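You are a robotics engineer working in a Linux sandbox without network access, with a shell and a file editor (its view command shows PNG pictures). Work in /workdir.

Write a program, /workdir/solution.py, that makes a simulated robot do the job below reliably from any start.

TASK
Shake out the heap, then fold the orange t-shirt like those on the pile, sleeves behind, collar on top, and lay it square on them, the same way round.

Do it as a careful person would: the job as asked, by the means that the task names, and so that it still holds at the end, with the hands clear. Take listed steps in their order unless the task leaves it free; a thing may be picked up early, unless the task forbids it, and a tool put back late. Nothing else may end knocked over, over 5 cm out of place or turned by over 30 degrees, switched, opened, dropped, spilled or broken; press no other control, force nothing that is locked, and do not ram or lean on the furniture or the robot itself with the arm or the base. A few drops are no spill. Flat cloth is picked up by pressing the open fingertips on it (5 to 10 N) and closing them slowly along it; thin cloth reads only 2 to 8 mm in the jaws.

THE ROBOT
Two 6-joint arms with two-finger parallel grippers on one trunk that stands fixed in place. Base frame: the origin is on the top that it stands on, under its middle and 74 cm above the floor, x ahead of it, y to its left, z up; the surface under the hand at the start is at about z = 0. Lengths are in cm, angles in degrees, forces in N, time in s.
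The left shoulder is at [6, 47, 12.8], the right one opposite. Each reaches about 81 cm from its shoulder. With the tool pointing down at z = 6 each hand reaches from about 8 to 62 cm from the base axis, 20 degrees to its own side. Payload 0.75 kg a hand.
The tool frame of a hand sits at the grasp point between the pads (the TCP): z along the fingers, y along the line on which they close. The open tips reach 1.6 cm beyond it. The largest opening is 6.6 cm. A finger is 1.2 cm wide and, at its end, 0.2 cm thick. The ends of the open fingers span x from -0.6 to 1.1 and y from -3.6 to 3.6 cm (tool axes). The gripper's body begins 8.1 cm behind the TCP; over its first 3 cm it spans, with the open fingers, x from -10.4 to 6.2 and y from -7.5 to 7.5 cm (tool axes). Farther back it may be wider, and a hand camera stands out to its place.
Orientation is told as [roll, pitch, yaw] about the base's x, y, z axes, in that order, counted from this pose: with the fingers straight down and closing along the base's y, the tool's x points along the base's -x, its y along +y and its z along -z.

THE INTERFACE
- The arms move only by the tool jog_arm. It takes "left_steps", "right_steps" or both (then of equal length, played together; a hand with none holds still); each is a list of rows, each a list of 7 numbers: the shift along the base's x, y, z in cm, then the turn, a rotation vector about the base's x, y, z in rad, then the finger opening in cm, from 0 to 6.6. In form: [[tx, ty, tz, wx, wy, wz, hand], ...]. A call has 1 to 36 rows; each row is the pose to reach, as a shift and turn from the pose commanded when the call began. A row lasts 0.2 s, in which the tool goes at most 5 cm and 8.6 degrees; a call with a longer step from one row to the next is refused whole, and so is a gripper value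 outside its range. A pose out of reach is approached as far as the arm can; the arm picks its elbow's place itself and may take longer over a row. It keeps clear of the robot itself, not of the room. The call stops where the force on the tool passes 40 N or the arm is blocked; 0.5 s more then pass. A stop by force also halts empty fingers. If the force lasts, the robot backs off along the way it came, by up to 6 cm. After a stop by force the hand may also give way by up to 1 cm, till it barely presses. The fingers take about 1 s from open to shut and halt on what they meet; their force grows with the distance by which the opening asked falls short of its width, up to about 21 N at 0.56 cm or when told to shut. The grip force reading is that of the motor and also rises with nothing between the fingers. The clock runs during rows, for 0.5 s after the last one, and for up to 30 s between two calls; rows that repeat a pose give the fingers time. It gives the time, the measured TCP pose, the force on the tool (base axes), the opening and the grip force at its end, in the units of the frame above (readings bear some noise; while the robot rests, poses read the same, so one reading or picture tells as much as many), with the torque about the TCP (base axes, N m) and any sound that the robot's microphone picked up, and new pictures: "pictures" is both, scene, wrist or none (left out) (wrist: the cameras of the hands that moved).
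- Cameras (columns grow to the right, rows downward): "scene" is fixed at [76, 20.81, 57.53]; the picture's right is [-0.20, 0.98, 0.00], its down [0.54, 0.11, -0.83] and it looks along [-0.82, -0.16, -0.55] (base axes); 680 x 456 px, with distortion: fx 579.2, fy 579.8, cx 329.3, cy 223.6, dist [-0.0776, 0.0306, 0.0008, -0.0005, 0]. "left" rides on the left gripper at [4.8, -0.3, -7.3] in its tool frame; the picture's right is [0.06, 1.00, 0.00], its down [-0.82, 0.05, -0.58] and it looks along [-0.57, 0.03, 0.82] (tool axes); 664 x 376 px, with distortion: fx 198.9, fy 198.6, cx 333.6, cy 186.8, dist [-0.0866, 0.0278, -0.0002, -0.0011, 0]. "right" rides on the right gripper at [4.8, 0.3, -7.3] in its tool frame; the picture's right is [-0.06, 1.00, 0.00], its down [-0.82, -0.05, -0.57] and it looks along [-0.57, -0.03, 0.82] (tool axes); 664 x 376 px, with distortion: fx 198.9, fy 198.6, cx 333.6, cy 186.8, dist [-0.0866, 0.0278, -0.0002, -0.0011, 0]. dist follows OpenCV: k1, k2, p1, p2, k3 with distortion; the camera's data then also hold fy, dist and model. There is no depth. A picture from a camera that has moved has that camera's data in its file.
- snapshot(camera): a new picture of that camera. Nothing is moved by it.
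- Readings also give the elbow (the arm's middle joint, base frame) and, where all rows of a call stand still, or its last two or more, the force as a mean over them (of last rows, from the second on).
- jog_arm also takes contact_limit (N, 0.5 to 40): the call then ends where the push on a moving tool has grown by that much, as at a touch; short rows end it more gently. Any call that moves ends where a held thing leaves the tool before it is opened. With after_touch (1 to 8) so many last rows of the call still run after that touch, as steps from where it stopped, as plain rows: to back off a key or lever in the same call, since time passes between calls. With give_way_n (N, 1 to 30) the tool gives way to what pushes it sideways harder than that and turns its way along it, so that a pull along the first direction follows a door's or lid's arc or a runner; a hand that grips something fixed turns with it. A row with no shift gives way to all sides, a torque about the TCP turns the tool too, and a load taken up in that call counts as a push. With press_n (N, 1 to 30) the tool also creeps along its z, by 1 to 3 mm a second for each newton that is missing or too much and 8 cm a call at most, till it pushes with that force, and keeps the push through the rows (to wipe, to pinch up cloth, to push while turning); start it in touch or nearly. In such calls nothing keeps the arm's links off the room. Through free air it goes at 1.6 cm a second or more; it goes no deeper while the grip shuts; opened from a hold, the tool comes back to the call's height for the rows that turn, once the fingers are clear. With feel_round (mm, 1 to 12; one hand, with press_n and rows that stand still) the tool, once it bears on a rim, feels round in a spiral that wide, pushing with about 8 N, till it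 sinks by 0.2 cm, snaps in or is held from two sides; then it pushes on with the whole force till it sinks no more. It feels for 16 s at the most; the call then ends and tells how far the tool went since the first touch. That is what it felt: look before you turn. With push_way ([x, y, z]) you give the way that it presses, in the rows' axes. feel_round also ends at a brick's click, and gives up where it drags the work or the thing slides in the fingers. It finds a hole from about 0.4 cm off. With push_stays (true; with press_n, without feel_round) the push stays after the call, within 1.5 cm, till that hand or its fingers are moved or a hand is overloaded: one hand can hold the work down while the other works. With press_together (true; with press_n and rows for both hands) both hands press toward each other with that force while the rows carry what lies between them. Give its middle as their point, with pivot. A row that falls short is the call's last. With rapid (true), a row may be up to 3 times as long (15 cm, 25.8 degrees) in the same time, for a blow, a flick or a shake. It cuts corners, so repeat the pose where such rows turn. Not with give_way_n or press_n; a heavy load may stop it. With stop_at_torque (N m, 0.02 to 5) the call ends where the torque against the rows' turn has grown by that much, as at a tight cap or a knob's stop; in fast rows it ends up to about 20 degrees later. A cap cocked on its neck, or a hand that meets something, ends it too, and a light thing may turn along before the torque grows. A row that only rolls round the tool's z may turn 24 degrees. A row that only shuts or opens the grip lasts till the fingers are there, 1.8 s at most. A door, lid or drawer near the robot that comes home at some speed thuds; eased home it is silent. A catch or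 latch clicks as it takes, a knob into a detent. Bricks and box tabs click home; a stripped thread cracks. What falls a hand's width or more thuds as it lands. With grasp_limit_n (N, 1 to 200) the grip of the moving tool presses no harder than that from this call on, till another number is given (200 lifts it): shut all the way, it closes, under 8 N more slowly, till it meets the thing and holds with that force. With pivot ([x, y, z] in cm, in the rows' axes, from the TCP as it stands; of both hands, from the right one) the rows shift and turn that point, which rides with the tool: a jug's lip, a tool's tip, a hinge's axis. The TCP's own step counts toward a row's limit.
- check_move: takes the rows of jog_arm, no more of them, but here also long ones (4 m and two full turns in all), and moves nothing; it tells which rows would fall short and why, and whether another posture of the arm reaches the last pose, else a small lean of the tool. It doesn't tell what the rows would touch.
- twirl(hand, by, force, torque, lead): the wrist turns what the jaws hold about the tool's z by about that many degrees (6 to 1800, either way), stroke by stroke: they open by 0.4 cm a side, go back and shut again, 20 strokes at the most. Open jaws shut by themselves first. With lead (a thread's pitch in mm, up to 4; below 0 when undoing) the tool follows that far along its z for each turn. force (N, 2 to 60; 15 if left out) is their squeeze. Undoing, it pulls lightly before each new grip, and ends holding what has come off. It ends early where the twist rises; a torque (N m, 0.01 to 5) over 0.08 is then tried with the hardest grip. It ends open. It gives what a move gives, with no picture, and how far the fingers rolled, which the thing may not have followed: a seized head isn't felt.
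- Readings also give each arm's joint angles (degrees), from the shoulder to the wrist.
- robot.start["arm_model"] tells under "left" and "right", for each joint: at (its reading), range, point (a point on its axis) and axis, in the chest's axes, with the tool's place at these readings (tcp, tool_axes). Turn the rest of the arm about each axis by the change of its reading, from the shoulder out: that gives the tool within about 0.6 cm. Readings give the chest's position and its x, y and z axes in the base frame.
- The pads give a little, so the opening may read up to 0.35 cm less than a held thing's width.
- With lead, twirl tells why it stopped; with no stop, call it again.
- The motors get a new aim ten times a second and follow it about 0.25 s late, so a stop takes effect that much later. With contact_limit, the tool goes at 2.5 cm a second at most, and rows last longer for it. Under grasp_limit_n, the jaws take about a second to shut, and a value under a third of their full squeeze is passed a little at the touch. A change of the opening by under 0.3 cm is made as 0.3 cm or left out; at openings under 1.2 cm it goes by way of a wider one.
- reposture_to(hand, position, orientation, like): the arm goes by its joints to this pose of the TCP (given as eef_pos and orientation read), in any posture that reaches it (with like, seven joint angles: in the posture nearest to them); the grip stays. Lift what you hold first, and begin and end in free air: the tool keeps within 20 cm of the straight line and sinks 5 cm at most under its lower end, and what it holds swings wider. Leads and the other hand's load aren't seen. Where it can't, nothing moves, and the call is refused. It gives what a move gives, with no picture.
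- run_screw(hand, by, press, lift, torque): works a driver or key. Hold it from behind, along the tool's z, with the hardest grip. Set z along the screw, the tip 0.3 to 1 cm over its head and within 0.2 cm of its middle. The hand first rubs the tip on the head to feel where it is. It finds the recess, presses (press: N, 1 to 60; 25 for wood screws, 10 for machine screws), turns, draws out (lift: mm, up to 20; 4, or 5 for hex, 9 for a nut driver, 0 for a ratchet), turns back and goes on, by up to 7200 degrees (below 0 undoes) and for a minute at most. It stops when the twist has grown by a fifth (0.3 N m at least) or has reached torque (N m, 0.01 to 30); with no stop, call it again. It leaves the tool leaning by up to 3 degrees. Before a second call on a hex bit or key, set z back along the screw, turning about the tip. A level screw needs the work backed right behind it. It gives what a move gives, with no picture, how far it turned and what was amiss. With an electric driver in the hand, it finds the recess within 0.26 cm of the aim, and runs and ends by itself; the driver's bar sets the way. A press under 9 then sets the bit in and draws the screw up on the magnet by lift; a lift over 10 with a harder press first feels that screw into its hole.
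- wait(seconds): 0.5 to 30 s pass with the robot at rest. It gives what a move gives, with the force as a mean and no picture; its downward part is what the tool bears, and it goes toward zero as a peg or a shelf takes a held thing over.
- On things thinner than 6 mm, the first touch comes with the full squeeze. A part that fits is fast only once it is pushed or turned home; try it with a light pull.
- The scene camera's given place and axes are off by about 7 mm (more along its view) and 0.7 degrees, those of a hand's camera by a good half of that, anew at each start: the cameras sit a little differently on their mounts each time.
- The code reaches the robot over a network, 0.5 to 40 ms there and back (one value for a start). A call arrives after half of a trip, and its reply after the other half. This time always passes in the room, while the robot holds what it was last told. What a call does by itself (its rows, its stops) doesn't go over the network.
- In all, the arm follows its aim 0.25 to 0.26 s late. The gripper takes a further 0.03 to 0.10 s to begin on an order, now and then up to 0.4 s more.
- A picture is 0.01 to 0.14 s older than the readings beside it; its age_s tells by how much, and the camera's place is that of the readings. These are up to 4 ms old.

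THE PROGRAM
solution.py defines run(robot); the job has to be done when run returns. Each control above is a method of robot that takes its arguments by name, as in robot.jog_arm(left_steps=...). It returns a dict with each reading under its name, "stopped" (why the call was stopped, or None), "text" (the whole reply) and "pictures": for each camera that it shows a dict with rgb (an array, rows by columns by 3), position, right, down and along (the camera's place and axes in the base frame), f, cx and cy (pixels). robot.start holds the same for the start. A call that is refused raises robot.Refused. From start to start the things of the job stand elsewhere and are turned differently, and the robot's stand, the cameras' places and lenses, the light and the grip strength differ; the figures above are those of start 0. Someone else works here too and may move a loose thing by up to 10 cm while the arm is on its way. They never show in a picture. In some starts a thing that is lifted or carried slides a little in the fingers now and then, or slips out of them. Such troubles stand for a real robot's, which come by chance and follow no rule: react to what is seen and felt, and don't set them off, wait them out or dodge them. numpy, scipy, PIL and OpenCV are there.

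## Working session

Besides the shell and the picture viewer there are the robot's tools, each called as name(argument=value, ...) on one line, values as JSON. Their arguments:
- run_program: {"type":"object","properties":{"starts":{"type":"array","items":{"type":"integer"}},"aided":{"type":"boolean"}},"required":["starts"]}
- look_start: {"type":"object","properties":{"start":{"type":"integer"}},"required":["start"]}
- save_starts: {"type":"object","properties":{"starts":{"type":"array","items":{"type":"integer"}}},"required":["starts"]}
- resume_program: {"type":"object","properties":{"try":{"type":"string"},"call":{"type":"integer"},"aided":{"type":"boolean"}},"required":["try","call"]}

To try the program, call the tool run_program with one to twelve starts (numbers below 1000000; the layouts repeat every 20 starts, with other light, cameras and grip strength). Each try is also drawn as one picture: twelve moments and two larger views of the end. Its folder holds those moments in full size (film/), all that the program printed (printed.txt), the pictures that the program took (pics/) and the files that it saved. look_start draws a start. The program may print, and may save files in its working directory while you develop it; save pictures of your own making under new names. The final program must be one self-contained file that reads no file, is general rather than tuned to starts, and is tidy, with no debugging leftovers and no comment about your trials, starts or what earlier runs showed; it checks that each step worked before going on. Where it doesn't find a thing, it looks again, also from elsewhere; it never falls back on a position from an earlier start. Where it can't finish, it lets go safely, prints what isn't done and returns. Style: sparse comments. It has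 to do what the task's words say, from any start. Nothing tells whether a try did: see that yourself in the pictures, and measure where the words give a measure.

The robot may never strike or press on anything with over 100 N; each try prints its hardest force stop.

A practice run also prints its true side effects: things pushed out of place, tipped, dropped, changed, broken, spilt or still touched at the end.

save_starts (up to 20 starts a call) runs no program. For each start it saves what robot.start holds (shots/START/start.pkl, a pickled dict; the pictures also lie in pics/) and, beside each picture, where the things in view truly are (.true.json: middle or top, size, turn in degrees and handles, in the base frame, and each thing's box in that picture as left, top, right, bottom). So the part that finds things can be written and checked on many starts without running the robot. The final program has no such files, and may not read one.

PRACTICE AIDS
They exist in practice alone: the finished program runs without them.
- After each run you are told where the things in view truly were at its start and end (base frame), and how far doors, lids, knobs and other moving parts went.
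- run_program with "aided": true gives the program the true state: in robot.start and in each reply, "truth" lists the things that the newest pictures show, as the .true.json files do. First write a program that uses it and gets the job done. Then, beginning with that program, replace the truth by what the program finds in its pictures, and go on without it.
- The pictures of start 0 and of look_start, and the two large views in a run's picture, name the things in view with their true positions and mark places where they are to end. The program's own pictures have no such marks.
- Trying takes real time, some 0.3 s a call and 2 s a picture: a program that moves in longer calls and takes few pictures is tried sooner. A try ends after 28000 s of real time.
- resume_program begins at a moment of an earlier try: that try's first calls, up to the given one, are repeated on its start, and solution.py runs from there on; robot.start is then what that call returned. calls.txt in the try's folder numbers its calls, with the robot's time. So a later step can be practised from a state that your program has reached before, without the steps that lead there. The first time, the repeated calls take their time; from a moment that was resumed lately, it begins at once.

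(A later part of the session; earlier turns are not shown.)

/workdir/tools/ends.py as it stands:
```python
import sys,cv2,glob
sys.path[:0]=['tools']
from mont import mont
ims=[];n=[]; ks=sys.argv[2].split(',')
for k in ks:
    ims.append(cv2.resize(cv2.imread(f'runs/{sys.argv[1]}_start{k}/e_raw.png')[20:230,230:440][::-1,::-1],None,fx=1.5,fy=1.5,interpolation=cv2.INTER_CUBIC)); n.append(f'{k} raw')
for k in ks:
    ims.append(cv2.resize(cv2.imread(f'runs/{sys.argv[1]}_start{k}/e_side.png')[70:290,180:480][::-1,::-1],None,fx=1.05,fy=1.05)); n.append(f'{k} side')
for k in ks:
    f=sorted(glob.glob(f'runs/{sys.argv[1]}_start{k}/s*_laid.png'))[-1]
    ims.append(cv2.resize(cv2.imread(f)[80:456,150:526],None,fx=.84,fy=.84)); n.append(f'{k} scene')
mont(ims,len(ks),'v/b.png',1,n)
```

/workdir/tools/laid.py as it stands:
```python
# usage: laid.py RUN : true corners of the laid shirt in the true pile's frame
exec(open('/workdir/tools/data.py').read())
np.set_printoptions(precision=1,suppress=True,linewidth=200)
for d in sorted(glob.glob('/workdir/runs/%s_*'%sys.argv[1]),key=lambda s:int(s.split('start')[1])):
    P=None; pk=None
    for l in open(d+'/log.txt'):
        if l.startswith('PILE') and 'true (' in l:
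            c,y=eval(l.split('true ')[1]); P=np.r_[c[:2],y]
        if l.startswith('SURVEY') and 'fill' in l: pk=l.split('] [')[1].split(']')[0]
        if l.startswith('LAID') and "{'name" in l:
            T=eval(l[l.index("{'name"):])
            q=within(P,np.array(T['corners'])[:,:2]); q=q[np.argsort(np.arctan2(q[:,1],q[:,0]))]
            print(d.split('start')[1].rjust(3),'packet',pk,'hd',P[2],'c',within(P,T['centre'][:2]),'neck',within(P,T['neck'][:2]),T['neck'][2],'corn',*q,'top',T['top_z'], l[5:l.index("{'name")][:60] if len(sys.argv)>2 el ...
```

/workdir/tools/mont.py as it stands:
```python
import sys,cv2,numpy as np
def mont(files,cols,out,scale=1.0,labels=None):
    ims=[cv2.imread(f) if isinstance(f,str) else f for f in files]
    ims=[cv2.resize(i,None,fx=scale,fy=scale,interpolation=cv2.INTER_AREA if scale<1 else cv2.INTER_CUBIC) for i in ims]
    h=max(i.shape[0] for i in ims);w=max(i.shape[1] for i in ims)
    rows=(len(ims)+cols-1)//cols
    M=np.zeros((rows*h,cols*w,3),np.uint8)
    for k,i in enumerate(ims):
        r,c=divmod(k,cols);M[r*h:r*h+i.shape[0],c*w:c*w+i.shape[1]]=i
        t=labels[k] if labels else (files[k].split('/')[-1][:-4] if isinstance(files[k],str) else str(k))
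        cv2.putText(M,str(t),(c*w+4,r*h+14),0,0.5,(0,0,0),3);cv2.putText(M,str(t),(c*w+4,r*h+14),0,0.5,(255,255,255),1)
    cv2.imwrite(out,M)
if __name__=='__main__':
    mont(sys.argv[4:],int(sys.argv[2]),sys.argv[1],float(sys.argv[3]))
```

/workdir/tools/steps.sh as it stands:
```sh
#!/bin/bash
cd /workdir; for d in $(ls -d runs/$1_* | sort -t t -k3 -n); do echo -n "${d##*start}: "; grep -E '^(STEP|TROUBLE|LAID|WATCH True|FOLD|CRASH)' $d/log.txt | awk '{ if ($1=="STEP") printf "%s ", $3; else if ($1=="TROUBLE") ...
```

run_program(starts=[63,64,65,66,67,68,70,71,72,76,77,78], aided=true)

```text
start 63: the program ran to its end; ended at 440 s after 178 calls; force stops 0; side effects: none; picture: runs/051_start63/film.png
truly, at the start (base frame, cm): orange t-shirt middle [28.8, -0.8, 3.2], its own corners (two of the hem, then the upper outer ends) [[29.7, 2.5, 0.1], [31.0, -3.3, 0.2], [30.9, -12.8, 0.1], [23.6, 3.8, 0.1]], the middle of its top edge [29.8, -2.5, 5.5], 19% lying open; folded orange t-shirt middle [32.7, 32.8, 3.1], turned -96.0 degrees; folded orange t-shirt middle [32.5, 31.4, 1.0], turned -99.0 degrees; trailer nozzle middle [35.0, -38.8, 1.7], turned -90.0 degrees; nozzle cap middle [30.2, -38.8, 1.0], turned -90.0 degrees; trailer lid middle [40.8, -38.8, 1.3], turned -90.0 degrees; slip trailer bottle middle [48.5, -38.8, 4.2], turned -90.0 degrees; shirt basket middle [61.6, 35.9, 3.0], turned -87.0 degrees
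truly, at the end (base frame, cm): orange t-shirt middle [30.3, 31.5, 5.7], its own corners (two of the hem, then the upper outer ends) [[39.0, 33.6, 5.0], [32.6, 23.7, 4.8], [32.3, 29.1, 5.2], [37.0, 34.6, 6.4]], the middle of its top edge [43.9, 32.2, 3.8], 32% lying open; folded orange t-shirt middle [31.5, 31.7, 3.1], turned -93.0 degrees; nozzle cap middle [30.2, -38.8, 1.0], turned -90.0 degrees; folded orange t-shirt middle [31.8, 30.9, 1.0], turned -96.0 degrees; trailer nozzle middle [35.0, -38.8, 1.7], turned -90.0 degrees; trailer lid middle [40.8, -38.8, 1.3], turned -90.0 degrees; slip trailer bottle middle [48.5, -38.8, 4.2], turned -90.0 degrees; purple towel middle [40.4, -55.8, 2.4], its own corners [[32.3, -57.5, 0.7], [42.9, -48.2, 0.8], [54.0, -58.1, 0.7], [34.3, -66.0, 1.0]], 30% lying open; teal tray middle [42.0, -56.5, 2.0], turned 0.0 degrees

start 64: the program ran to its end; ended at 705 s after 280 calls; force stops 0; side effects: none; picture: runs/051_start64/film.png
truly, at the start (base frame, cm): orange t-shirt middle [24.2, 0.8, 3.2], its own corners (two of the hem, then the upper outer ends) [[23.3, -2.5, 0.1], [22.0, 3.3, 0.2], [22.1, 12.8, 0.1], [29.4, -3.8, 0.1]], the middle of its top edge [23.2, 2.5, 5.5], 19% lying open; folded orange t-shirt middle [29.6, 30.7, 3.1], turned -87.0 degrees; folded orange t-shirt middle [29.7, 30.0, 1.0], turned -90.0 degrees; trailer nozzle middle [30.0, -33.8, 1.7], turned -90.0 degrees; trailer lid middle [35.8, -33.8, 1.3], turned -90.0 degrees; slip trailer bottle middle [43.5, -33.8, 4.2], turned -90.0 degrees; nozzle cap middle [25.2, -33.8, 1.0], turned -90.0 degrees; purple towel middle [35.4, -50.8, 2.4], its own corners [[27.3, -52.5, 0.7], [37.9, -43.2, 0.8], [49.0, -53.1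, 0.7], [29.3, -61.0, 1.0]], 30% lying open
truly, at the end (base frame, cm): orange t-shirt middle [27.3, 30.0, 5.4], its own corners (two of the hem, then the upper outer ends) [[33.3, 37.9, 5.0], [34.5, 26.6, 4.6], [34.2, 26.1, 5.0], [29.6, 37.2, 5.1]], the middle of its top edge [39.8, 30.9, 4.3], 31% lying open; folded orange t-shirt middle [28.9, 30.4, 3.1], turned -87.0 degrees; trailer nozzle middle [30.0, -33.8, 1.7], turned -90.0 degrees; nozzle cap middle [25.2, -33.8, 1.0], turned -90.0 degrees; folded orange t-shirt middle [29.4, 30.3, 1.0], turned -87.0 degrees; trailer lid middle [35.8, -33.8, 1.3], turned -90.0 degrees; purple towel middle [35.4, -50.8, 2.4], its own corners [[27.3, -52.5, 0.7], [37.9, -43.2, 0.8], [49.0, -53.1, 0.7], [29.3, -61.0, 1.0]], 30% lying open; slip trailer bottle middle [43.5, -33.8, 4.2], turned -90.0 degrees; teal tray middle [37.0, -51.5, 2.0], turned 0.0 degrees

start 65: the program ran to its end; ended at 357 s after 154 calls; force stops 0; side effects: none; picture: runs/051_start65/film.png
truly, at the start (base frame, cm): orange t-shirt middle [29.2, 5.8, 3.2], its own corners (two of the hem, then the upper outer ends) [[28.3, 2.5, 0.1], [27.0, 8.3, 0.2], [27.1, 17.8, 0.1], [34.4, 1.2, 0.1]], the middle of its top edge [28.2, 7.5, 5.5], 19% lying open; trailer nozzle middle [35.0, -28.8, 1.7], turned -90.0 degrees; nozzle cap middle [30.2, -28.8, 1.0], turned -90.0 degrees; trailer lid middle [40.8, -28.8, 1.3], turned -90.0 degrees; slip trailer bottle middle [48.5, -28.8, 4.2], turned -90.0 degrees; folded orange t-shirt middle [32.6, 45.7, 3.1], turned -79.0 degrees; folded orange t-shirt middle [32.8, 45.5, 1.0], turned -81.0 degrees; purple towel middle [40.4, -45.8, 2.4], its own corners [[32.3, -47.5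, 0.7], [42.9, -38.2, 0.8], [54.0, -48.1, 0.7], [34.3, -56.0, 1.0]], 30% lying open
truly, at the end (base frame, cm): orange t-shirt middle [29.6, 45.5, 5.7], its own corners (two of the hem, then the upper outer ends) [[34.5, 48.7, 4.7], [36.1, 41.6, 5.6], [33.9, 40.9, 6.9], [32.3, 51.2, 5.7]], the middle of its top edge [42.7, 45.5, 4.0], 28% lying open; folded orange t-shirt middle [31.0, 45.7, 3.1], turned -88.0 degrees; nozzle cap middle [30.2, -28.8, 1.0], turned -90.0 degrees; folded orange t-shirt middle [31.7, 45.6, 1.0], turned -88.0 degrees; trailer nozzle middle [35.0, -28.8, 1.7], turned -90.0 degrees; purple towel middle [40.4, -45.8, 2.4], its own corners [[32.3, -47.5, 0.7], [42.9, -38.2, 0.8], [54.0, -48.1, 0.7], [34.3, -56.0, 1.0]], 30% lying open; trailer lid middle [40.8, -28.8, 1.3], turned -90.0 degrees; teal tray middle [42.0, -46.5, 2.0], turned 0.0 degrees; slip trailer bottle middle [48.5, -28.8, 4.2], turned -90.0 degrees; shirt basket middle [61.8, 43.5, 3.0], turned -91.0 degrees

start 66: the program ran to its end; ended at 712 s after 289 calls; force stops 0; side effects: none; picture: runs/051_start66/film.png
truly, at the start (base frame, cm): orange t-shirt middle [28.5, 2.0, 3.2], its own corners (two of the hem, then the upper outer ends) [[35.5, 2.2, 0.2], [29.4, 2.1, 0.2], [25.5, 11.6, 0.1], [34.2, -6.1, 0.5]], the middle of its top edge [20.1, 1.8, 0.3], 19% lying open; folded orange t-shirt middle [31.6, 38.4, 3.1], turned -85.0 degrees; folded orange t-shirt middle [31.8, 37.8, 1.0], turned -88.0 degrees; nozzle cap middle [30.2, -33.8, 1.0], turned -90.0 degrees; trailer nozzle middle [35.0, -33.8, 1.7], turned -90.0 degrees; trailer lid middle [40.8, -33.8, 1.3], turned -90.0 degrees; slip trailer bottle middle [48.5,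 -33.8, 4.2], turned -90.0 degrees
truly, at the end (base frame, cm): orange t-shirt middle [33.3, -6.3, 1.5], its own corners (two of the hem, then the upper outer ends) [[28.5, 2.9, 1.9], [27.1, -17.9, 1.8], [32.5, -11.2, 1.1], [31.8, -0.9, 2.2]], the middle of its top edge [21.2, -6.0, 0.2], 30% lying open; folded orange t-shirt middle [30.8, 38.3, 3.1], turned -82.0 degrees; folded orange t-shirt middle [31.4, 38.8, 1.0], turned -82.0 degrees; nozzle cap middle [30.2, -33.8, 1.0], turned -90.0 degrees; trailer nozzle middle [35.0, -33.8, 1.7], turned -90.0 degrees; purple towel middle [40.4, -50.8, 2.4], its own corners [[32.3, -52.5, 0.7], [42.9, -43.2, 0.8], [54.0, -53.1, 0.7], [34.3, -61.0, 1.0]], 30% lying open; trailer lid middle [40.8, -33.8, 1.3], turned -90.0 degrees; teal tray middle [42.0, -51.5, 2.0], turned 0.0 degrees; slip trailer bottle middle [48.5, -33.8, 4.2], turned -90.0 degrees; shirt basket middle [62.0, 42.4, 3.0], turned -91.0 degrees
Not done: the shirt is not folded and laid square on the pile (the shirt is not folded neatly).

start 67: the program ran to its end; ended at 430 s after 173 calls; force stops 0; side effects: none; picture: runs/051_start67/film.png
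truly, at the start (base frame, cm): orange t-shirt middle [23.8, -0.8, 3.2], its own corners (two of the hem, then the upper outer ends) [[24.7, 2.5, 0.1], [26.0, -3.3, 0.2], [25.9, -12.8, 0.1], [18.6, 3.8, 0.1]], the middle of its top edge [24.8, -2.5, 5.5], 19% lying open; slip trailer bottle middle [43.5, -38.8, 4.2], turned -90.0 degrees; purple towel middle [35.5, -55.8, 2.4], its own corners [[27.3, -57.4, 0.7], [37.9, -48.2, 0.8], [49.0, -58.1, 0.7], [29.3, -66.0, 1.0]], 30% lying open; trailer lid middle [35.8, -38.8, 1.3], turned -90.0 degrees; teal tray middle [37.0, -56.5, 2.0], turned 0.0 degrees; trailer nozzle middle [30.0, -38.8, 1.7], turned -90.0 degrees; nozzle cap middle [25.2, -38.8, 1.0], turned -90.0 degrees; folded orange t-shirt middle [26.7, 33.8, 3.1], turned -73.0 degrees; folded orange t-shirt middle [27.0, 33.4, 1.0], turned -75.0 degrees; shirt basket middle [59.6, 34.0, 3.0], turned -94.0 degrees; clay pat middle [81.0, -47.5, 13.4], turned -79.0 degrees; clay pat middle [81.0, -40.0, 13.4], turned -79.0 degrees; clay pat middle [81.0, -55.0, 13.4], turned -81.0 degrees
truly, at the end (base frame, cm): orange t-shirt middle [26.7, 31.5, 5.6], its own corners (two of the hem, then the upper outer ends) [[30.7, 35.9, 4.3], [33.4, 30.8, 4.6], [32.3, 33.7, 4.9], [32.4, 37.1, 5.6]], the middle of its top edge [38.6, 36.9, 4.4], 32% lying open; folded orange t-shirt middle [27.9, 32.1, 3.1], turned -66.0 degrees; trailer nozzle middle [30.0, -38.8, 1.7], turned -90.0 degrees; nozzle cap middle [25.2, -38.8, 1.0], turned -90.0 degrees; folded orange t-shirt middle [28.5, 31.6, 1.0], turned -71.0 degrees; trailer lid middle [35.8, -38.8, 1.3], turned -90.0 degrees; slip trailer bottle middle [43.5, -38.8, 4.2], turned -90.0 degrees; purple towel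 middle [35.5, -55.8, 2.4], its own corners [[27.3, -57.4, 0.7], [37.9, -48.2, 0.8], [49.0, -58.1, 0.7], [29.3, -66.0, 1.0]], 30% lying open; teal tray middle [37.0, -56.5, 2.0], turned 0.0 degrees; shirt basket middle [59.6, 34.0, 3.0], turned -94.0 degrees

start 68: the program ran to its end; ended at 932 s after 366 calls; force stops 0; side effects: none; picture: runs/051_start68/film.png
truly, at the start (base frame, cm): orange t-shirt middle [28.5, -3.0, 3.2], its own corners (two of the hem, then the upper outer ends) [[35.5, -2.8, 0.2], [29.4, -2.9, 0.2], [25.5, 6.6, 0.1], [34.2, -11.1, 0.5]], the middle of its top edge [20.1, -3.2, 0.3], 19% lying open; folded orange t-shirt middle [32.2, 26.0, 3.1], turned -71.0 degrees; folded orange t-shirt middle [32.5, 25.5, 1.0], turned -74.0 degrees; nozzle cap middle [30.2, -38.8, 1.0], turned -90.0 degrees; trailer nozzle middle [35.0, -38.8, 1.7], turned -90.0 degrees; trailer lid middle [40.8, -38.8, 1.3], turned -90.0 degrees; slip trailer bottle middle [48.5, -38.8, 4.2], turned -90.0 degrees; shirt basket middle [63.1, 36.0, 3.0], turned -96.0 degrees
truly, at the end (base frame, cm): orange t-shirt middle [40.1, -11.2, 1.0], its own corners (two of the hem, then the upper outer ends) [[57.9, -6.8, 2.2], [54.5, -17.1, 0.9], [28.8, -16.0, 2.2], [33.5, -7.9, 2.4]], the middle of its top edge [21.3, -8.8, 0.2], 44% lying open; folded orange t-shirt middle [31.8, 26.8, 3.1], turned -66.0 degrees; folded orange t-shirt middle [31.4, 26.0, 1.0], turned -67.0 degrees; nozzle cap middle [30.2, -38.8, 1.0], turned -90.0 degrees; trailer nozzle middle [35.0, -38.8, 1.7], turned -90.0 degrees; purple towel middle [40.4, -55.8, 2.4], its own corners [[32.3, -57.5, 0.7], [42.9, -48.2, 0.8], [54.0, -58.1, 0.7], [34.3,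 -66.0, 1.0]], 30% lying open; trailer lid middle [40.8, -38.8, 1.3], turned -90.0 degrees; teal tray middle [42.0, -56.5, 2.0], turned 0.0 degrees; slip trailer bottle middle [48.5, -38.8, 4.2], turned -90.0 degrees; shirt basket middle [63.1, 36.0, 3.0], turned -96.0 degrees
Not done: the shirt is not folded and laid square on the pile (the jaws catch no cloth).

start 70: the program ran to its end; ended at 362 s after 154 calls; force stops 0; side effects: none; picture: runs/051_start70/film.png
truly, at the start (base frame, cm): orange t-shirt middle [29.2, -4.2, 3.2], its own corners (two of the hem, then the upper outer ends) [[28.3, -7.5, 0.1], [27.0, -1.7, 0.2], [27.1, 7.8, 0.1], [34.4, -8.8, 0.1]], the middle of its top edge [28.2, -2.5, 5.5], 19% lying open; trailer nozzle middle [35.0, -38.8, 1.7], turned -90.0 degrees; trailer lid middle [40.8, -38.8, 1.3], turned -90.0 degrees; nozzle cap middle [30.2, -38.8, 1.0], turned -90.0 degrees; slip trailer bottle middle [48.5, -38.8, 4.2], turned -90.0 degrees; folded orange t-shirt middle [34.6, 35.4, 3.1], turned -83.0 degrees; folded orange t-shirt middle [34.8, 35.0, 1.0], turned -86.0 degrees; purple towel middle [40.4, -55.8, 2.4], its own corners [[32.3, -57.5, 0.7], [42.9, -48.2, 0.8], [54.0, -58.1, 0.7], [34.3, -66.0, 1.0]], 30% lying open; teal tray middle [42.0, -56.5, 2.0], turned 0.0 degrees
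truly, at the end (base frame, cm): orange t-shirt middle [30.6, 33.8, 5.7], its own corners (two of the hem, then the upper outer ends) [[39.6, 39.3, 4.6], [38.6, 28.1, 4.7], [34.0, 30.0, 6.9], [32.9, 37.7, 5.2]], the middle of its top edge [42.6, 35.6, 4.3], 27% lying open; nozzle cap middle [30.2, -38.8, 1.0], turned -90.0 degrees; folded orange t-shirt middle [32.9, 34.8, 3.1], turned -86.0 degrees; trailer nozzle middle [35.0, -38.8, 1.7], turned -90.0 degrees; folded orange t-shirt middle [33.5, 34.5, 1.0], turned -86.0 degrees; trailer lid middle [40.8, -38.8, 1.3], turned -90.0 degrees; slip trailer bottle middle [48.5, -38.8, 4.2], turned -90.0 degrees; purple towel middle [40.4, -55.8, 2.4], its own corners [[32.3, -57.5, 0.7], [42.9, -48.2, 0.8], [54.0, -58.1, 0.7], [34.3, -66.0, 1.0]], 30% lying open; teal tray middle [42.0, -56.5, 2.0], turned 0.0 degrees; shirt basket middle [61.6, 37.3, 3.0], turned -87.0 degrees

start 71: the program ran to its end; ended at 490 s after 195 calls; force stops 0; side effects: none; picture: runs/051_start71/film.png
truly, at the start (base frame, cm): orange t-shirt middle [29.2, -4.2, 3.2], its own corners (two of the hem, then the upper outer ends) [[28.3, -7.5, 0.1], [27.0, -1.7, 0.2], [27.1, 7.8, 0.1], [34.4, -8.8, 0.1]], the middle of its top edge [28.2, -2.5, 5.5], 19% lying open; folded orange t-shirt middle [30.9, 35.6, 3.1], turned -85.0 degrees; nozzle cap middle [30.2, -38.8, 1.0], turned -90.0 degrees; trailer nozzle middle [35.0, -38.8, 1.7], turned -90.0 degrees; folded orange t-shirt middle [31.1, 35.0, 1.0], turned -88.0 degrees; trailer lid middle [40.8, -38.8, 1.3], turned -90.0 degrees; slip trailer bottle middle [48.5, -38.8, 4.2], turned -90.0 degrees; shirt basket middle [63.1, 34.9, 3.0], turned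 -81.0 degrees
truly, at the end (base frame, cm): orange t-shirt middle [29.5, 34.5, 5.6], its own corners (two of the hem, then the upper outer ends) [[35.2, 35.5, 4.3], [33.0, 30.0, 5.5], [32.8, 28.5, 6.1], [36.7, 37.7, 6.0]], the middle of its top edge [42.9, 35.5, 3.9], 31% lying open; folded orange t-shirt middle [30.8, 34.8, 3.1], turned -84.0 degrees; nozzle cap middle [30.2, -38.8, 1.0], turned -90.0 degrees; folded orange t-shirt middle [31.4, 35.1, 1.0], turned -85.0 degrees; trailer nozzle middle [35.0, -38.8, 1.7], turned -90.0 degrees; trailer lid middle [40.8, -38.8, 1.3], turned -90.0 degrees; slip trailer bottle middle [48.5, -38.8, 4.2], turned -90.0 degrees; purple towel middle [40.4, -55.8, 2.4], its own corners [[32.3, -57.5, 0.7], [42.9, -48.2, 0.8], [54.0, -58.1, 0.7], [34.3, -66.0, 1.0]], 30% lying open; teal tray middle [42.0, -56.5, 2.0], turned 0.0 degrees; shirt basket middle [63.1, 34.9, 3.0], turned -81.0 degrees

start 72: the program ran to its end; ended at 355 s after 147 calls; force stops 0; side effects: none; picture: runs/051_start72/film.png
truly, at the start (base frame, cm): orange t-shirt middle [29.5, -2.0, 3.2], its own corners (two of the hem, then the upper outer ends) [[22.5, -2.2, 0.2], [28.6, -2.1, 0.2], [32.5, -11.6, 0.1], [23.8, 6.0, 0.5]], the middle of its top edge [37.9, -1.8, 0.3], 19% lying open; folded orange t-shirt middle [31.8, 26.6, 3.1], turned -68.0 degrees; folded orange t-shirt middle [32.1, 25.8, 1.0], turned -71.0 degrees; nozzle cap middle [30.2, -38.8, 1.0], turned -90.0 degrees; trailer nozzle middle [35.0, -38.8, 1.7], turned -90.0 degrees; trailer lid middle [40.8, -38.8, 1.3], turned -90.0 degrees; slip trailer bottle middle [48.5, -38.8, 4.2], turned -90.0 degrees; purple towel middle [40.4, -55.8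, 2.4], its own corners [[32.3, -57.5, 0.7], [42.9, -48.2, 0.8], [54.0, -58.1, 0.7], [34.3, -66.0, 1.0]], 30% lying open
truly, at the end (base frame, cm): orange t-shirt middle [31.5, 25.7, 5.5], its own corners (two of the hem, then the upper outer ends) [[36.9, 33.6, 4.3], [37.1, 22.9, 5.7], [37.8, 26.1, 4.5], [35.3, 30.0, 5.7]], the middle of its top edge [43.8, 30.0, 3.1], 32% lying open; folded orange t-shirt middle [31.8, 26.0, 3.1], turned -71.0 degrees; folded orange t-shirt middle [32.4, 25.4, 1.0], turned -71.0 degrees; nozzle cap middle [30.2, -38.8, 1.0], turned -90.0 degrees; trailer nozzle middle [35.0, -38.8, 1.7], turned -90.0 degrees; purple towel middle [40.4, -55.8, 2.4], its own corners [[32.3, -57.5, 0.7], [42.9, -48.2, 0.8], [54.0, -58.1, 0.7], [34.3, -66.0, 1.0]], 30% lying open; trailer lid middle [40.8, -38.8, 1.3], turned -90.0 degrees; teal tray middle [42.0, -56.5, 2.0], turned 0.0 degrees; slip trailer bottle middle [48.5, -38.8, 4.2], turned -90.0 degrees; shirt basket middle [64.4, 35.3, 3.0], turned -94.0 degrees

start 76: the program ran to its end; ended at 370 s after 152 calls; force stops 0; side effects: none; picture: runs/051_start76/film.png
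truly, at the start (base frame, cm): orange t-shirt middle [29.5, -2.0, 3.2], its own corners (two of the hem, then the upper outer ends) [[22.5, -2.2, 0.2], [28.6, -2.1, 0.2], [32.5, -11.6, 0.1], [23.8, 6.0, 0.5]], the middle of its top edge [37.9, -1.8, 0.3], 19% lying open; folded orange t-shirt middle [31.9, 29.7, 3.1], turned -75.0 degrees; folded orange t-shirt middle [32.2, 29.5, 1.0], turned -78.0 degrees; nozzle cap middle [30.2, -38.8, 1.0], turned -90.0 degrees; trailer nozzle middle [35.0, -38.8, 1.7], turned -90.0 degrees; trailer lid middle [40.8, -38.8, 1.3], turned -90.0 degrees; slip trailer bottle middle [48.5, -38.8, 4.2], turned -90.0 degrees; shirt basket middle [62.7, 35.4, 3.0], turned -81.0 degrees
truly, at the end (base frame, cm): orange t-shirt middle [29.5, 30.0, 5.5], its own corners (two of the hem, then the upper outer ends) [[33.8, 35.5, 4.5], [34.7, 21.5, 4.4], [34.6, 30.9, 4.7], [33.2, 36.3, 5.0]], the middle of its top edge [43.4, 30.5, 2.5], 33% lying open; folded orange t-shirt middle [30.4, 29.4, 3.1], turned -80.0 degrees; nozzle cap middle [30.2, -38.8, 1.0], turned -90.0 degrees; trailer nozzle middle [35.0, -38.8, 1.7], turned -90.0 degrees; folded orange t-shirt middle [31.2, 29.4, 1.0], turned -81.0 degrees; trailer lid middle [40.8, -38.8, 1.3], turned -90.0 degrees; purple towel middle [40.4, -55.8, 2.4], its own corners [[32.3, -57.5, 0.7], [42.9, -48.2, 0.8], [54.0, -58.1, 0.7], [34.3, -66.0, 1.0]], 30% lying open; slip trailer bottle middle [48.5, -38.8, 4.2], turned -90.0 degrees; teal tray middle [42.0, -56.5, 2.0], turned 0.0 degrees

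start 77: the program ran to its end; ended at 444 s after 186 calls; force stops 0; side effects: none; picture: runs/051_start77/film.png
truly, at the start (base frame, cm): orange t-shirt middle [29.2, -4.2, 3.2], its own corners (two of the hem, then the upper outer ends) [[28.3, -7.5, 0.1], [27.0, -1.7, 0.2], [27.1, 7.8, 0.1], [34.4, -8.8, 0.1]], the middle of its top edge [28.2, -2.5, 5.5], 19% lying open; trailer nozzle middle [35.0, -38.8, 1.7], turned -90.0 degrees; trailer lid middle [40.8, -38.8, 1.3], turned -90.0 degrees; nozzle cap middle [30.2, -38.8, 1.0], turned -90.0 degrees; slip trailer bottle middle [48.5, -38.8, 4.2], turned -90.0 degrees; folded orange t-shirt middle [31.5, 34.9, 3.1], turned -68.0 degrees; folded orange t-shirt middle [31.7, 34.2, 1.0], turned -71.0 degrees; purple towel middle [40.4, -55.8, 2.4], its own corners [[32.3, -57.5, 0.7], [42.9, -48.2, 0.8], [54.0, -58.1, 0.7], [34.3, -66.0, 1.0]], 30% lying open; teal tray middle [42.0, -56.5, 2.0], turned 0.0 degrees; shirt basket middle [62.8, 35.3, 3.0], turned -87.0 degrees
truly, at the end (base frame, cm): orange t-shirt middle [29.3, 33.2, 5.6], its own corners (two of the hem, then the upper outer ends) [[31.5, 40.6, 5.4], [36.6, 27.3, 4.5], [37.0, 28.8, 5.4], [32.8, 40.4, 4.3]], the middle of its top edge [41.9, 37.3, 4.1], 32% lying open; folded orange t-shirt middle [30.5, 34.2, 3.1], turned -70.0 degrees; nozzle cap middle [30.2, -38.8, 1.0], turned -90.0 degrees; folded orange t-shirt middle [31.2, 33.5, 1.0], turned -71.0 degrees; trailer nozzle middle [35.0, -38.8, 1.7], turned -90.0 degrees; trailer lid middle [40.8, -38.8, 1.3], turned -90.0 degrees; slip trailer bottle middle [48.5, -38.8, 4.2], turned -90.0 degrees; purple towel middle [40.4, -55.8, 2.4], its own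 corners [[32.3, -57.5, 0.7], [42.9, -48.2, 0.8], [54.0, -58.1, 0.7], [34.3, -66.0, 1.0]], 30% lying open; teal tray middle [42.0, -56.5, 2.0], turned 0.0 degrees; shirt basket middle [62.8, 35.3, 3.0], turned -87.0 degrees

start 78: the program ran to its end; ended at 488 s after 194 calls; force stops 0; side effects: none; picture: runs/051_start78/film.png
truly, at the start (base frame, cm): orange t-shirt middle [28.8, -0.8, 3.2], its own corners (two of the hem, then the upper outer ends) [[29.7, 2.5, 0.1], [31.0, -3.3, 0.2], [30.9, -12.8, 0.1], [23.6, 3.8, 0.1]], the middle of its top edge [29.8, -2.5, 5.5], 19% lying open; folded orange t-shirt middle [34.8, 28.5, 3.1], turned -79.0 degrees; folded orange t-shirt middle [35.0, 28.3, 1.0], turned -81.0 degrees; trailer nozzle middle [35.0, -38.8, 1.7], turned -90.0 degrees; nozzle cap middle [30.2, -38.8, 1.0], turned -90.0 degrees; trailer lid middle [40.8, -38.8, 1.3], turned -90.0 degrees; slip trailer bottle middle [48.5, -38.8, 4.2], turned -90.0 degrees
truly, at the end (base frame, cm): orange t-shirt middle [31.8, 29.2, 5.6], its own corners (two of the hem, then the upper outer ends) [[36.9, 33.1, 5.0], [36.9, 25.1, 4.9], [34.9, 27.1, 5.8], [36.2, 29.5, 4.3]], the middle of its top edge [45.2, 30.1, 3.7], 32% lying open; folded orange t-shirt middle [33.1, 28.2, 3.1], turned -89.0 degrees; nozzle cap middle [30.2, -38.8, 1.0], turned -90.0 degrees; trailer nozzle middle [35.0, -38.8, 1.7], turned -90.0 degrees; folded orange t-shirt middle [33.6, 28.0, 1.0], turned -90.0 degrees; trailer lid middle [40.8, -38.8, 1.3], turned -90.0 degrees; purple towel middle [40.4, -55.8, 2.4], its own corners [[32.3, -57.5, 0.7], [42.9, -48.2, 0.8], [54.0, -58.1, 0.7], [34.3, -66.0, 1.0]], 30% lying open; slip trailer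 bottle middle [48.5, -38.8, 4.2], turned -90.0 degrees; teal tray middle [42.0, -56.5, 2.0], turned 0.0 degrees
```

```bash
cd /workdir; tools/steps.sh 051 | cut -c1-400; python3 tools/laid.py 051 v | sed 's/np.float64//; s/array//g' | cut -c1-200; python3 tools/ends.py 051 63,64,65,67,70 && cp v/b.png v/a.png && python3 tools/ends.py 051 71,72,76,77,78
```

```text
63: tip far sleeves  WATCH hem ffff LAID  LAID 
64: tip far sleeves hem ffff<Slip('the jaws catch no cloth')> tip far far hem ffff LAID  LAID 
65: tip far hem ffff LAID  LAID 
66: tip far hem ffff LAID  LAID  LAID <Trouble('does not lie square on the pile')> tip far sleeves sleeves hem fffff<Trouble('is not folded neatly')> 
67: tip far sleeves  WATCH hem ffff LAID  LAID 
68: tip far sleeves hem fffffff LAID  LAID <Trouble('does not lie square on the pile')> tip far far far far tip far hem fffff<Slip('the jaws catch no cloth')> 
70: tip far hem fffff LAID  LAID 
71: tip far far far sleeves hem ffff LAID 
72: tip far hem ffff LAID 
76: tip far hem ffff LAID 
77: tip far hem hem sleeves hem ffff LAID  LAID 
78: tip far sleeves  WATCH hem hem ffff LAID  LAID 
 63 packet 23.3 18.4 hd -7.0 c [-1.3 -1.3] neck [12.3 -1.1] 3.8 corn [-11.6  -9.2] [  9.9 -10.5] [9.9 9.5] [-10.5   7.1] top 8.3 ((1.9), ([ 0.8, -2.3]), ([30.5, 13.7, -8
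 63 packet 23.3 18.4 hd -7.0 c [-1.1 -0.6] neck [12.4  0.8] 4.0 corn [-10.9  -8.9] [ 9.9 -9.9] [ 9.4 11.3] [-10.7   7.2] top 8.9 ((1.6), ([1.4, 1.1]), ([30.7, 14.5, -7.3
 64 packet 23.4 17.6 hd -7.0 c [-1.7 -0.9] neck [10.5 -1.9] 4.3 corn [-12.4 -10. ] [ 10.1 -10.9] [9.8 8.4] [-11.2   7.4] top 7.5 ((1.6), ([-0.1, -2.8]), ([28.9, 12.5, -8
 64 packet 23.4 17.6 hd -7.0 c [-1.7 -0.4] neck [10.7 -0.2] 4.3 corn [-11.6 -10.4] [10.1 -9.8] [ 9.2 10.4] [-11.4   7.5] top 7.4 ((1.2), ([ 0.3, -0.5]), ([28.9, 13.2, -5
 65 packet 23.  17.4 hd -7.0 c [-1.7 -0.5] neck [11.5 -1.5] 4.1 corn [-11.4  -9.1] [11.1 -8.2] [11.3  6.6] [-11.3   8.1] top 8.2 ((0.3), ([ 1.1, -1.9]), ([31.4, 15. , -6
 65 packet 23.  17.4 hd -7.0 c [-1.5 -0.2] neck [11.5 -0.5] 4.1 corn [-10.8  -9.1] [10.9 -7.9] [11.2  7.5] [-11.4   8.1] top 8.2 ((0.8), ([ 1.3, -0.5]), ([31.6, 15. , -6
 66 packet 24.  20.2 hd -8.0 c [-3.6  0.8] neck [10.   3.5] 4.3 corn [-12.9  -9.9] [ 8.5 -6. ] [10.5  9.2] [-12.6   9.1] top 7.8 ((2.5), ([-0.1,  2.6]), ([29. , 15.4, -2
 66 packet 24.  20.2 hd -8.0 c [-3.4  0.4] neck [10.4  2.1] 4.3 corn [-12.9 -10. ] [ 8.7 -7.7] [11.4  7.6] [-12.1   9.2] top 7.9 ((2.5), ([0.1, 1.5]), ([29.4, 14.9, -5.1
 66 packet 24.  20.2 hd -8.0 c [-3.3  0.1] neck [10.7  0.8] 4.3 corn [-12.9 -10. ] [10.  -7.3] [10.3  7.9] [-11.7   9.3] top 8.1 ((2.5), ([0.3, 0.7]), ([29.6, 14.6, -6.7
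 67 packet 23.3 18.4 hd -1.0 c [-1.6 -0.8] neck [11.6 -1.9] 4.4 corn [-12.4  -8.4] [  8.7 -11. ] [10.9  7.9] [-10.6   8.4] top 8.0 ((1.5), ([-0.1, -2.7]), ([29.8, 15. , -5
 67 packet 23.3 18.4 hd -1.0 c [-1.4 -0.2] neck [11.6 -0.1] 4.4 corn [-11.6  -8.3] [  8.1 -11.5] [10.4  9.8] [-10.7   8.4] top 8.4 ((2.0), ([0.8, 0.4]), ([29.9, 16. , -7.4
 68 packet 21.1 18.6 hd -9.0 c [-2.4  0.2] neck [9.1 2.8] 4.3 corn [-11.2  -9.9] [ 9.2 -8.3] [9.3 8.4] [-11.2  10.2] top 8.0 ((1.9), ([-1.2,  2.4]), ([ 30.7,  10.9, 
 68 packet 21.1 18.6 hd -9.0 c [-2.1 -0.2] neck [10.   1.1] 4.3 corn [-11.2 -10.1] [ 9.  -9.4] [10.5  6.7] [-10.8   9.9] top 8.0 ((2.3), ([-0.6,  0.7]), ([ 31.4,  10.7, 
 70 packet 21.8 17.8 hd -10.0 c [-2.4 -1.3] neck [ 9.4 -1.3] 4.3 corn [-11.4 -10. ] [ 9.6 -8.2] [8.9 7.5] [-10.6   7. ] top 8.0 ((1.3), ([-1.4, -2.2]), ([30.7, 11.6, -6
 70 packet 21.8 17.8 hd -10.0 c [-2.3 -0.9] neck [9.6 0.2] 4.3 corn [-11.3  -9.8] [ 9.3 -7.8] [8.3 9.1] [-10.8   7.5] top 8.1 ((1.2), ([-1.3, -0.4]), ([30.8, 11.9, -6
 71 packet 23.5 18.1 hd -7.0 c [-1.4 -0.4] neck [12.1 -0.6] 4.0 corn [-11.3 -10. ] [12.9 -5.6] [10.2 10. ] [-10.7   8.8] top 7.9 ((1.6), ([ 0.3, -0.7]), ([31.2, 14.5, -4
 72 packet 22.6 18.4 hd -6.0 c [-0.6 -0.4] neck [12.5 -0.5] 3.3 corn [-10.1  -8.1] [10.1 -9.8] [10.5 10.1] [-10.6   8.9] top 8.4 ((1.5), ([1.8, 0.5]), ([31.7, 14.4, -5.9
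 76 packet 22.6 20.4 hd -9.0 c [-0.8  0.8] neck [12.9 -1. ] 2.6 corn [-10.5  -9.1] [14.  -6.2] [10.6  9.4] [-10.3   9.9] top 7.9 ((1.4), ([ 1.8, -0.7]), ([32.1, 13.8, -6
 77 packet 24.  19.5 hd -8.0 c [-1.6 -1.2] neck [11.5 -3.7] 4.2 corn [-11.5 -10.9] [ 10.6 -10.5] [10.9  7.2] [-11.4   7.9] top 8.1 ((1.9), ([ 0.5, -3.9]), ([32.1, 12.1, -8
 77 packet 24.  19.5 hd -8.0 c [-1.5 -0.6] neck [11.6 -0.9] 4.1 corn [-11.8  -9.9] [11.1 -8.7] [10.1 10. ] [-11.5   7.9] top 8.1 ((1.7), ([ 1. , -1.3]), ([32.3, 12.2, -6
 78 packet 23.4 17.8 hd -17.0 c [-1.4  0.8] neck [11.9  2.1] 3.9 corn [-10.8  -8.3] [11.  -6.5] [ 9.7 10.8] [-12.3   9. ] top 8.0 ((1.4), ([0.7, 2.1]), ([ 32.6,  13.9, -1
 78 packet 23.4 17.8 hd -17.0 c [-1.2  0.6] neck [12.1  1.2] 3.9 corn [-10.8  -8.4] [11.6 -6.6] [ 9.6 10.8] [-11.8   8.9] top 8.1 ((2.0), ([1.1, 1. ]), ([ 32.8,  13.4, -1
```

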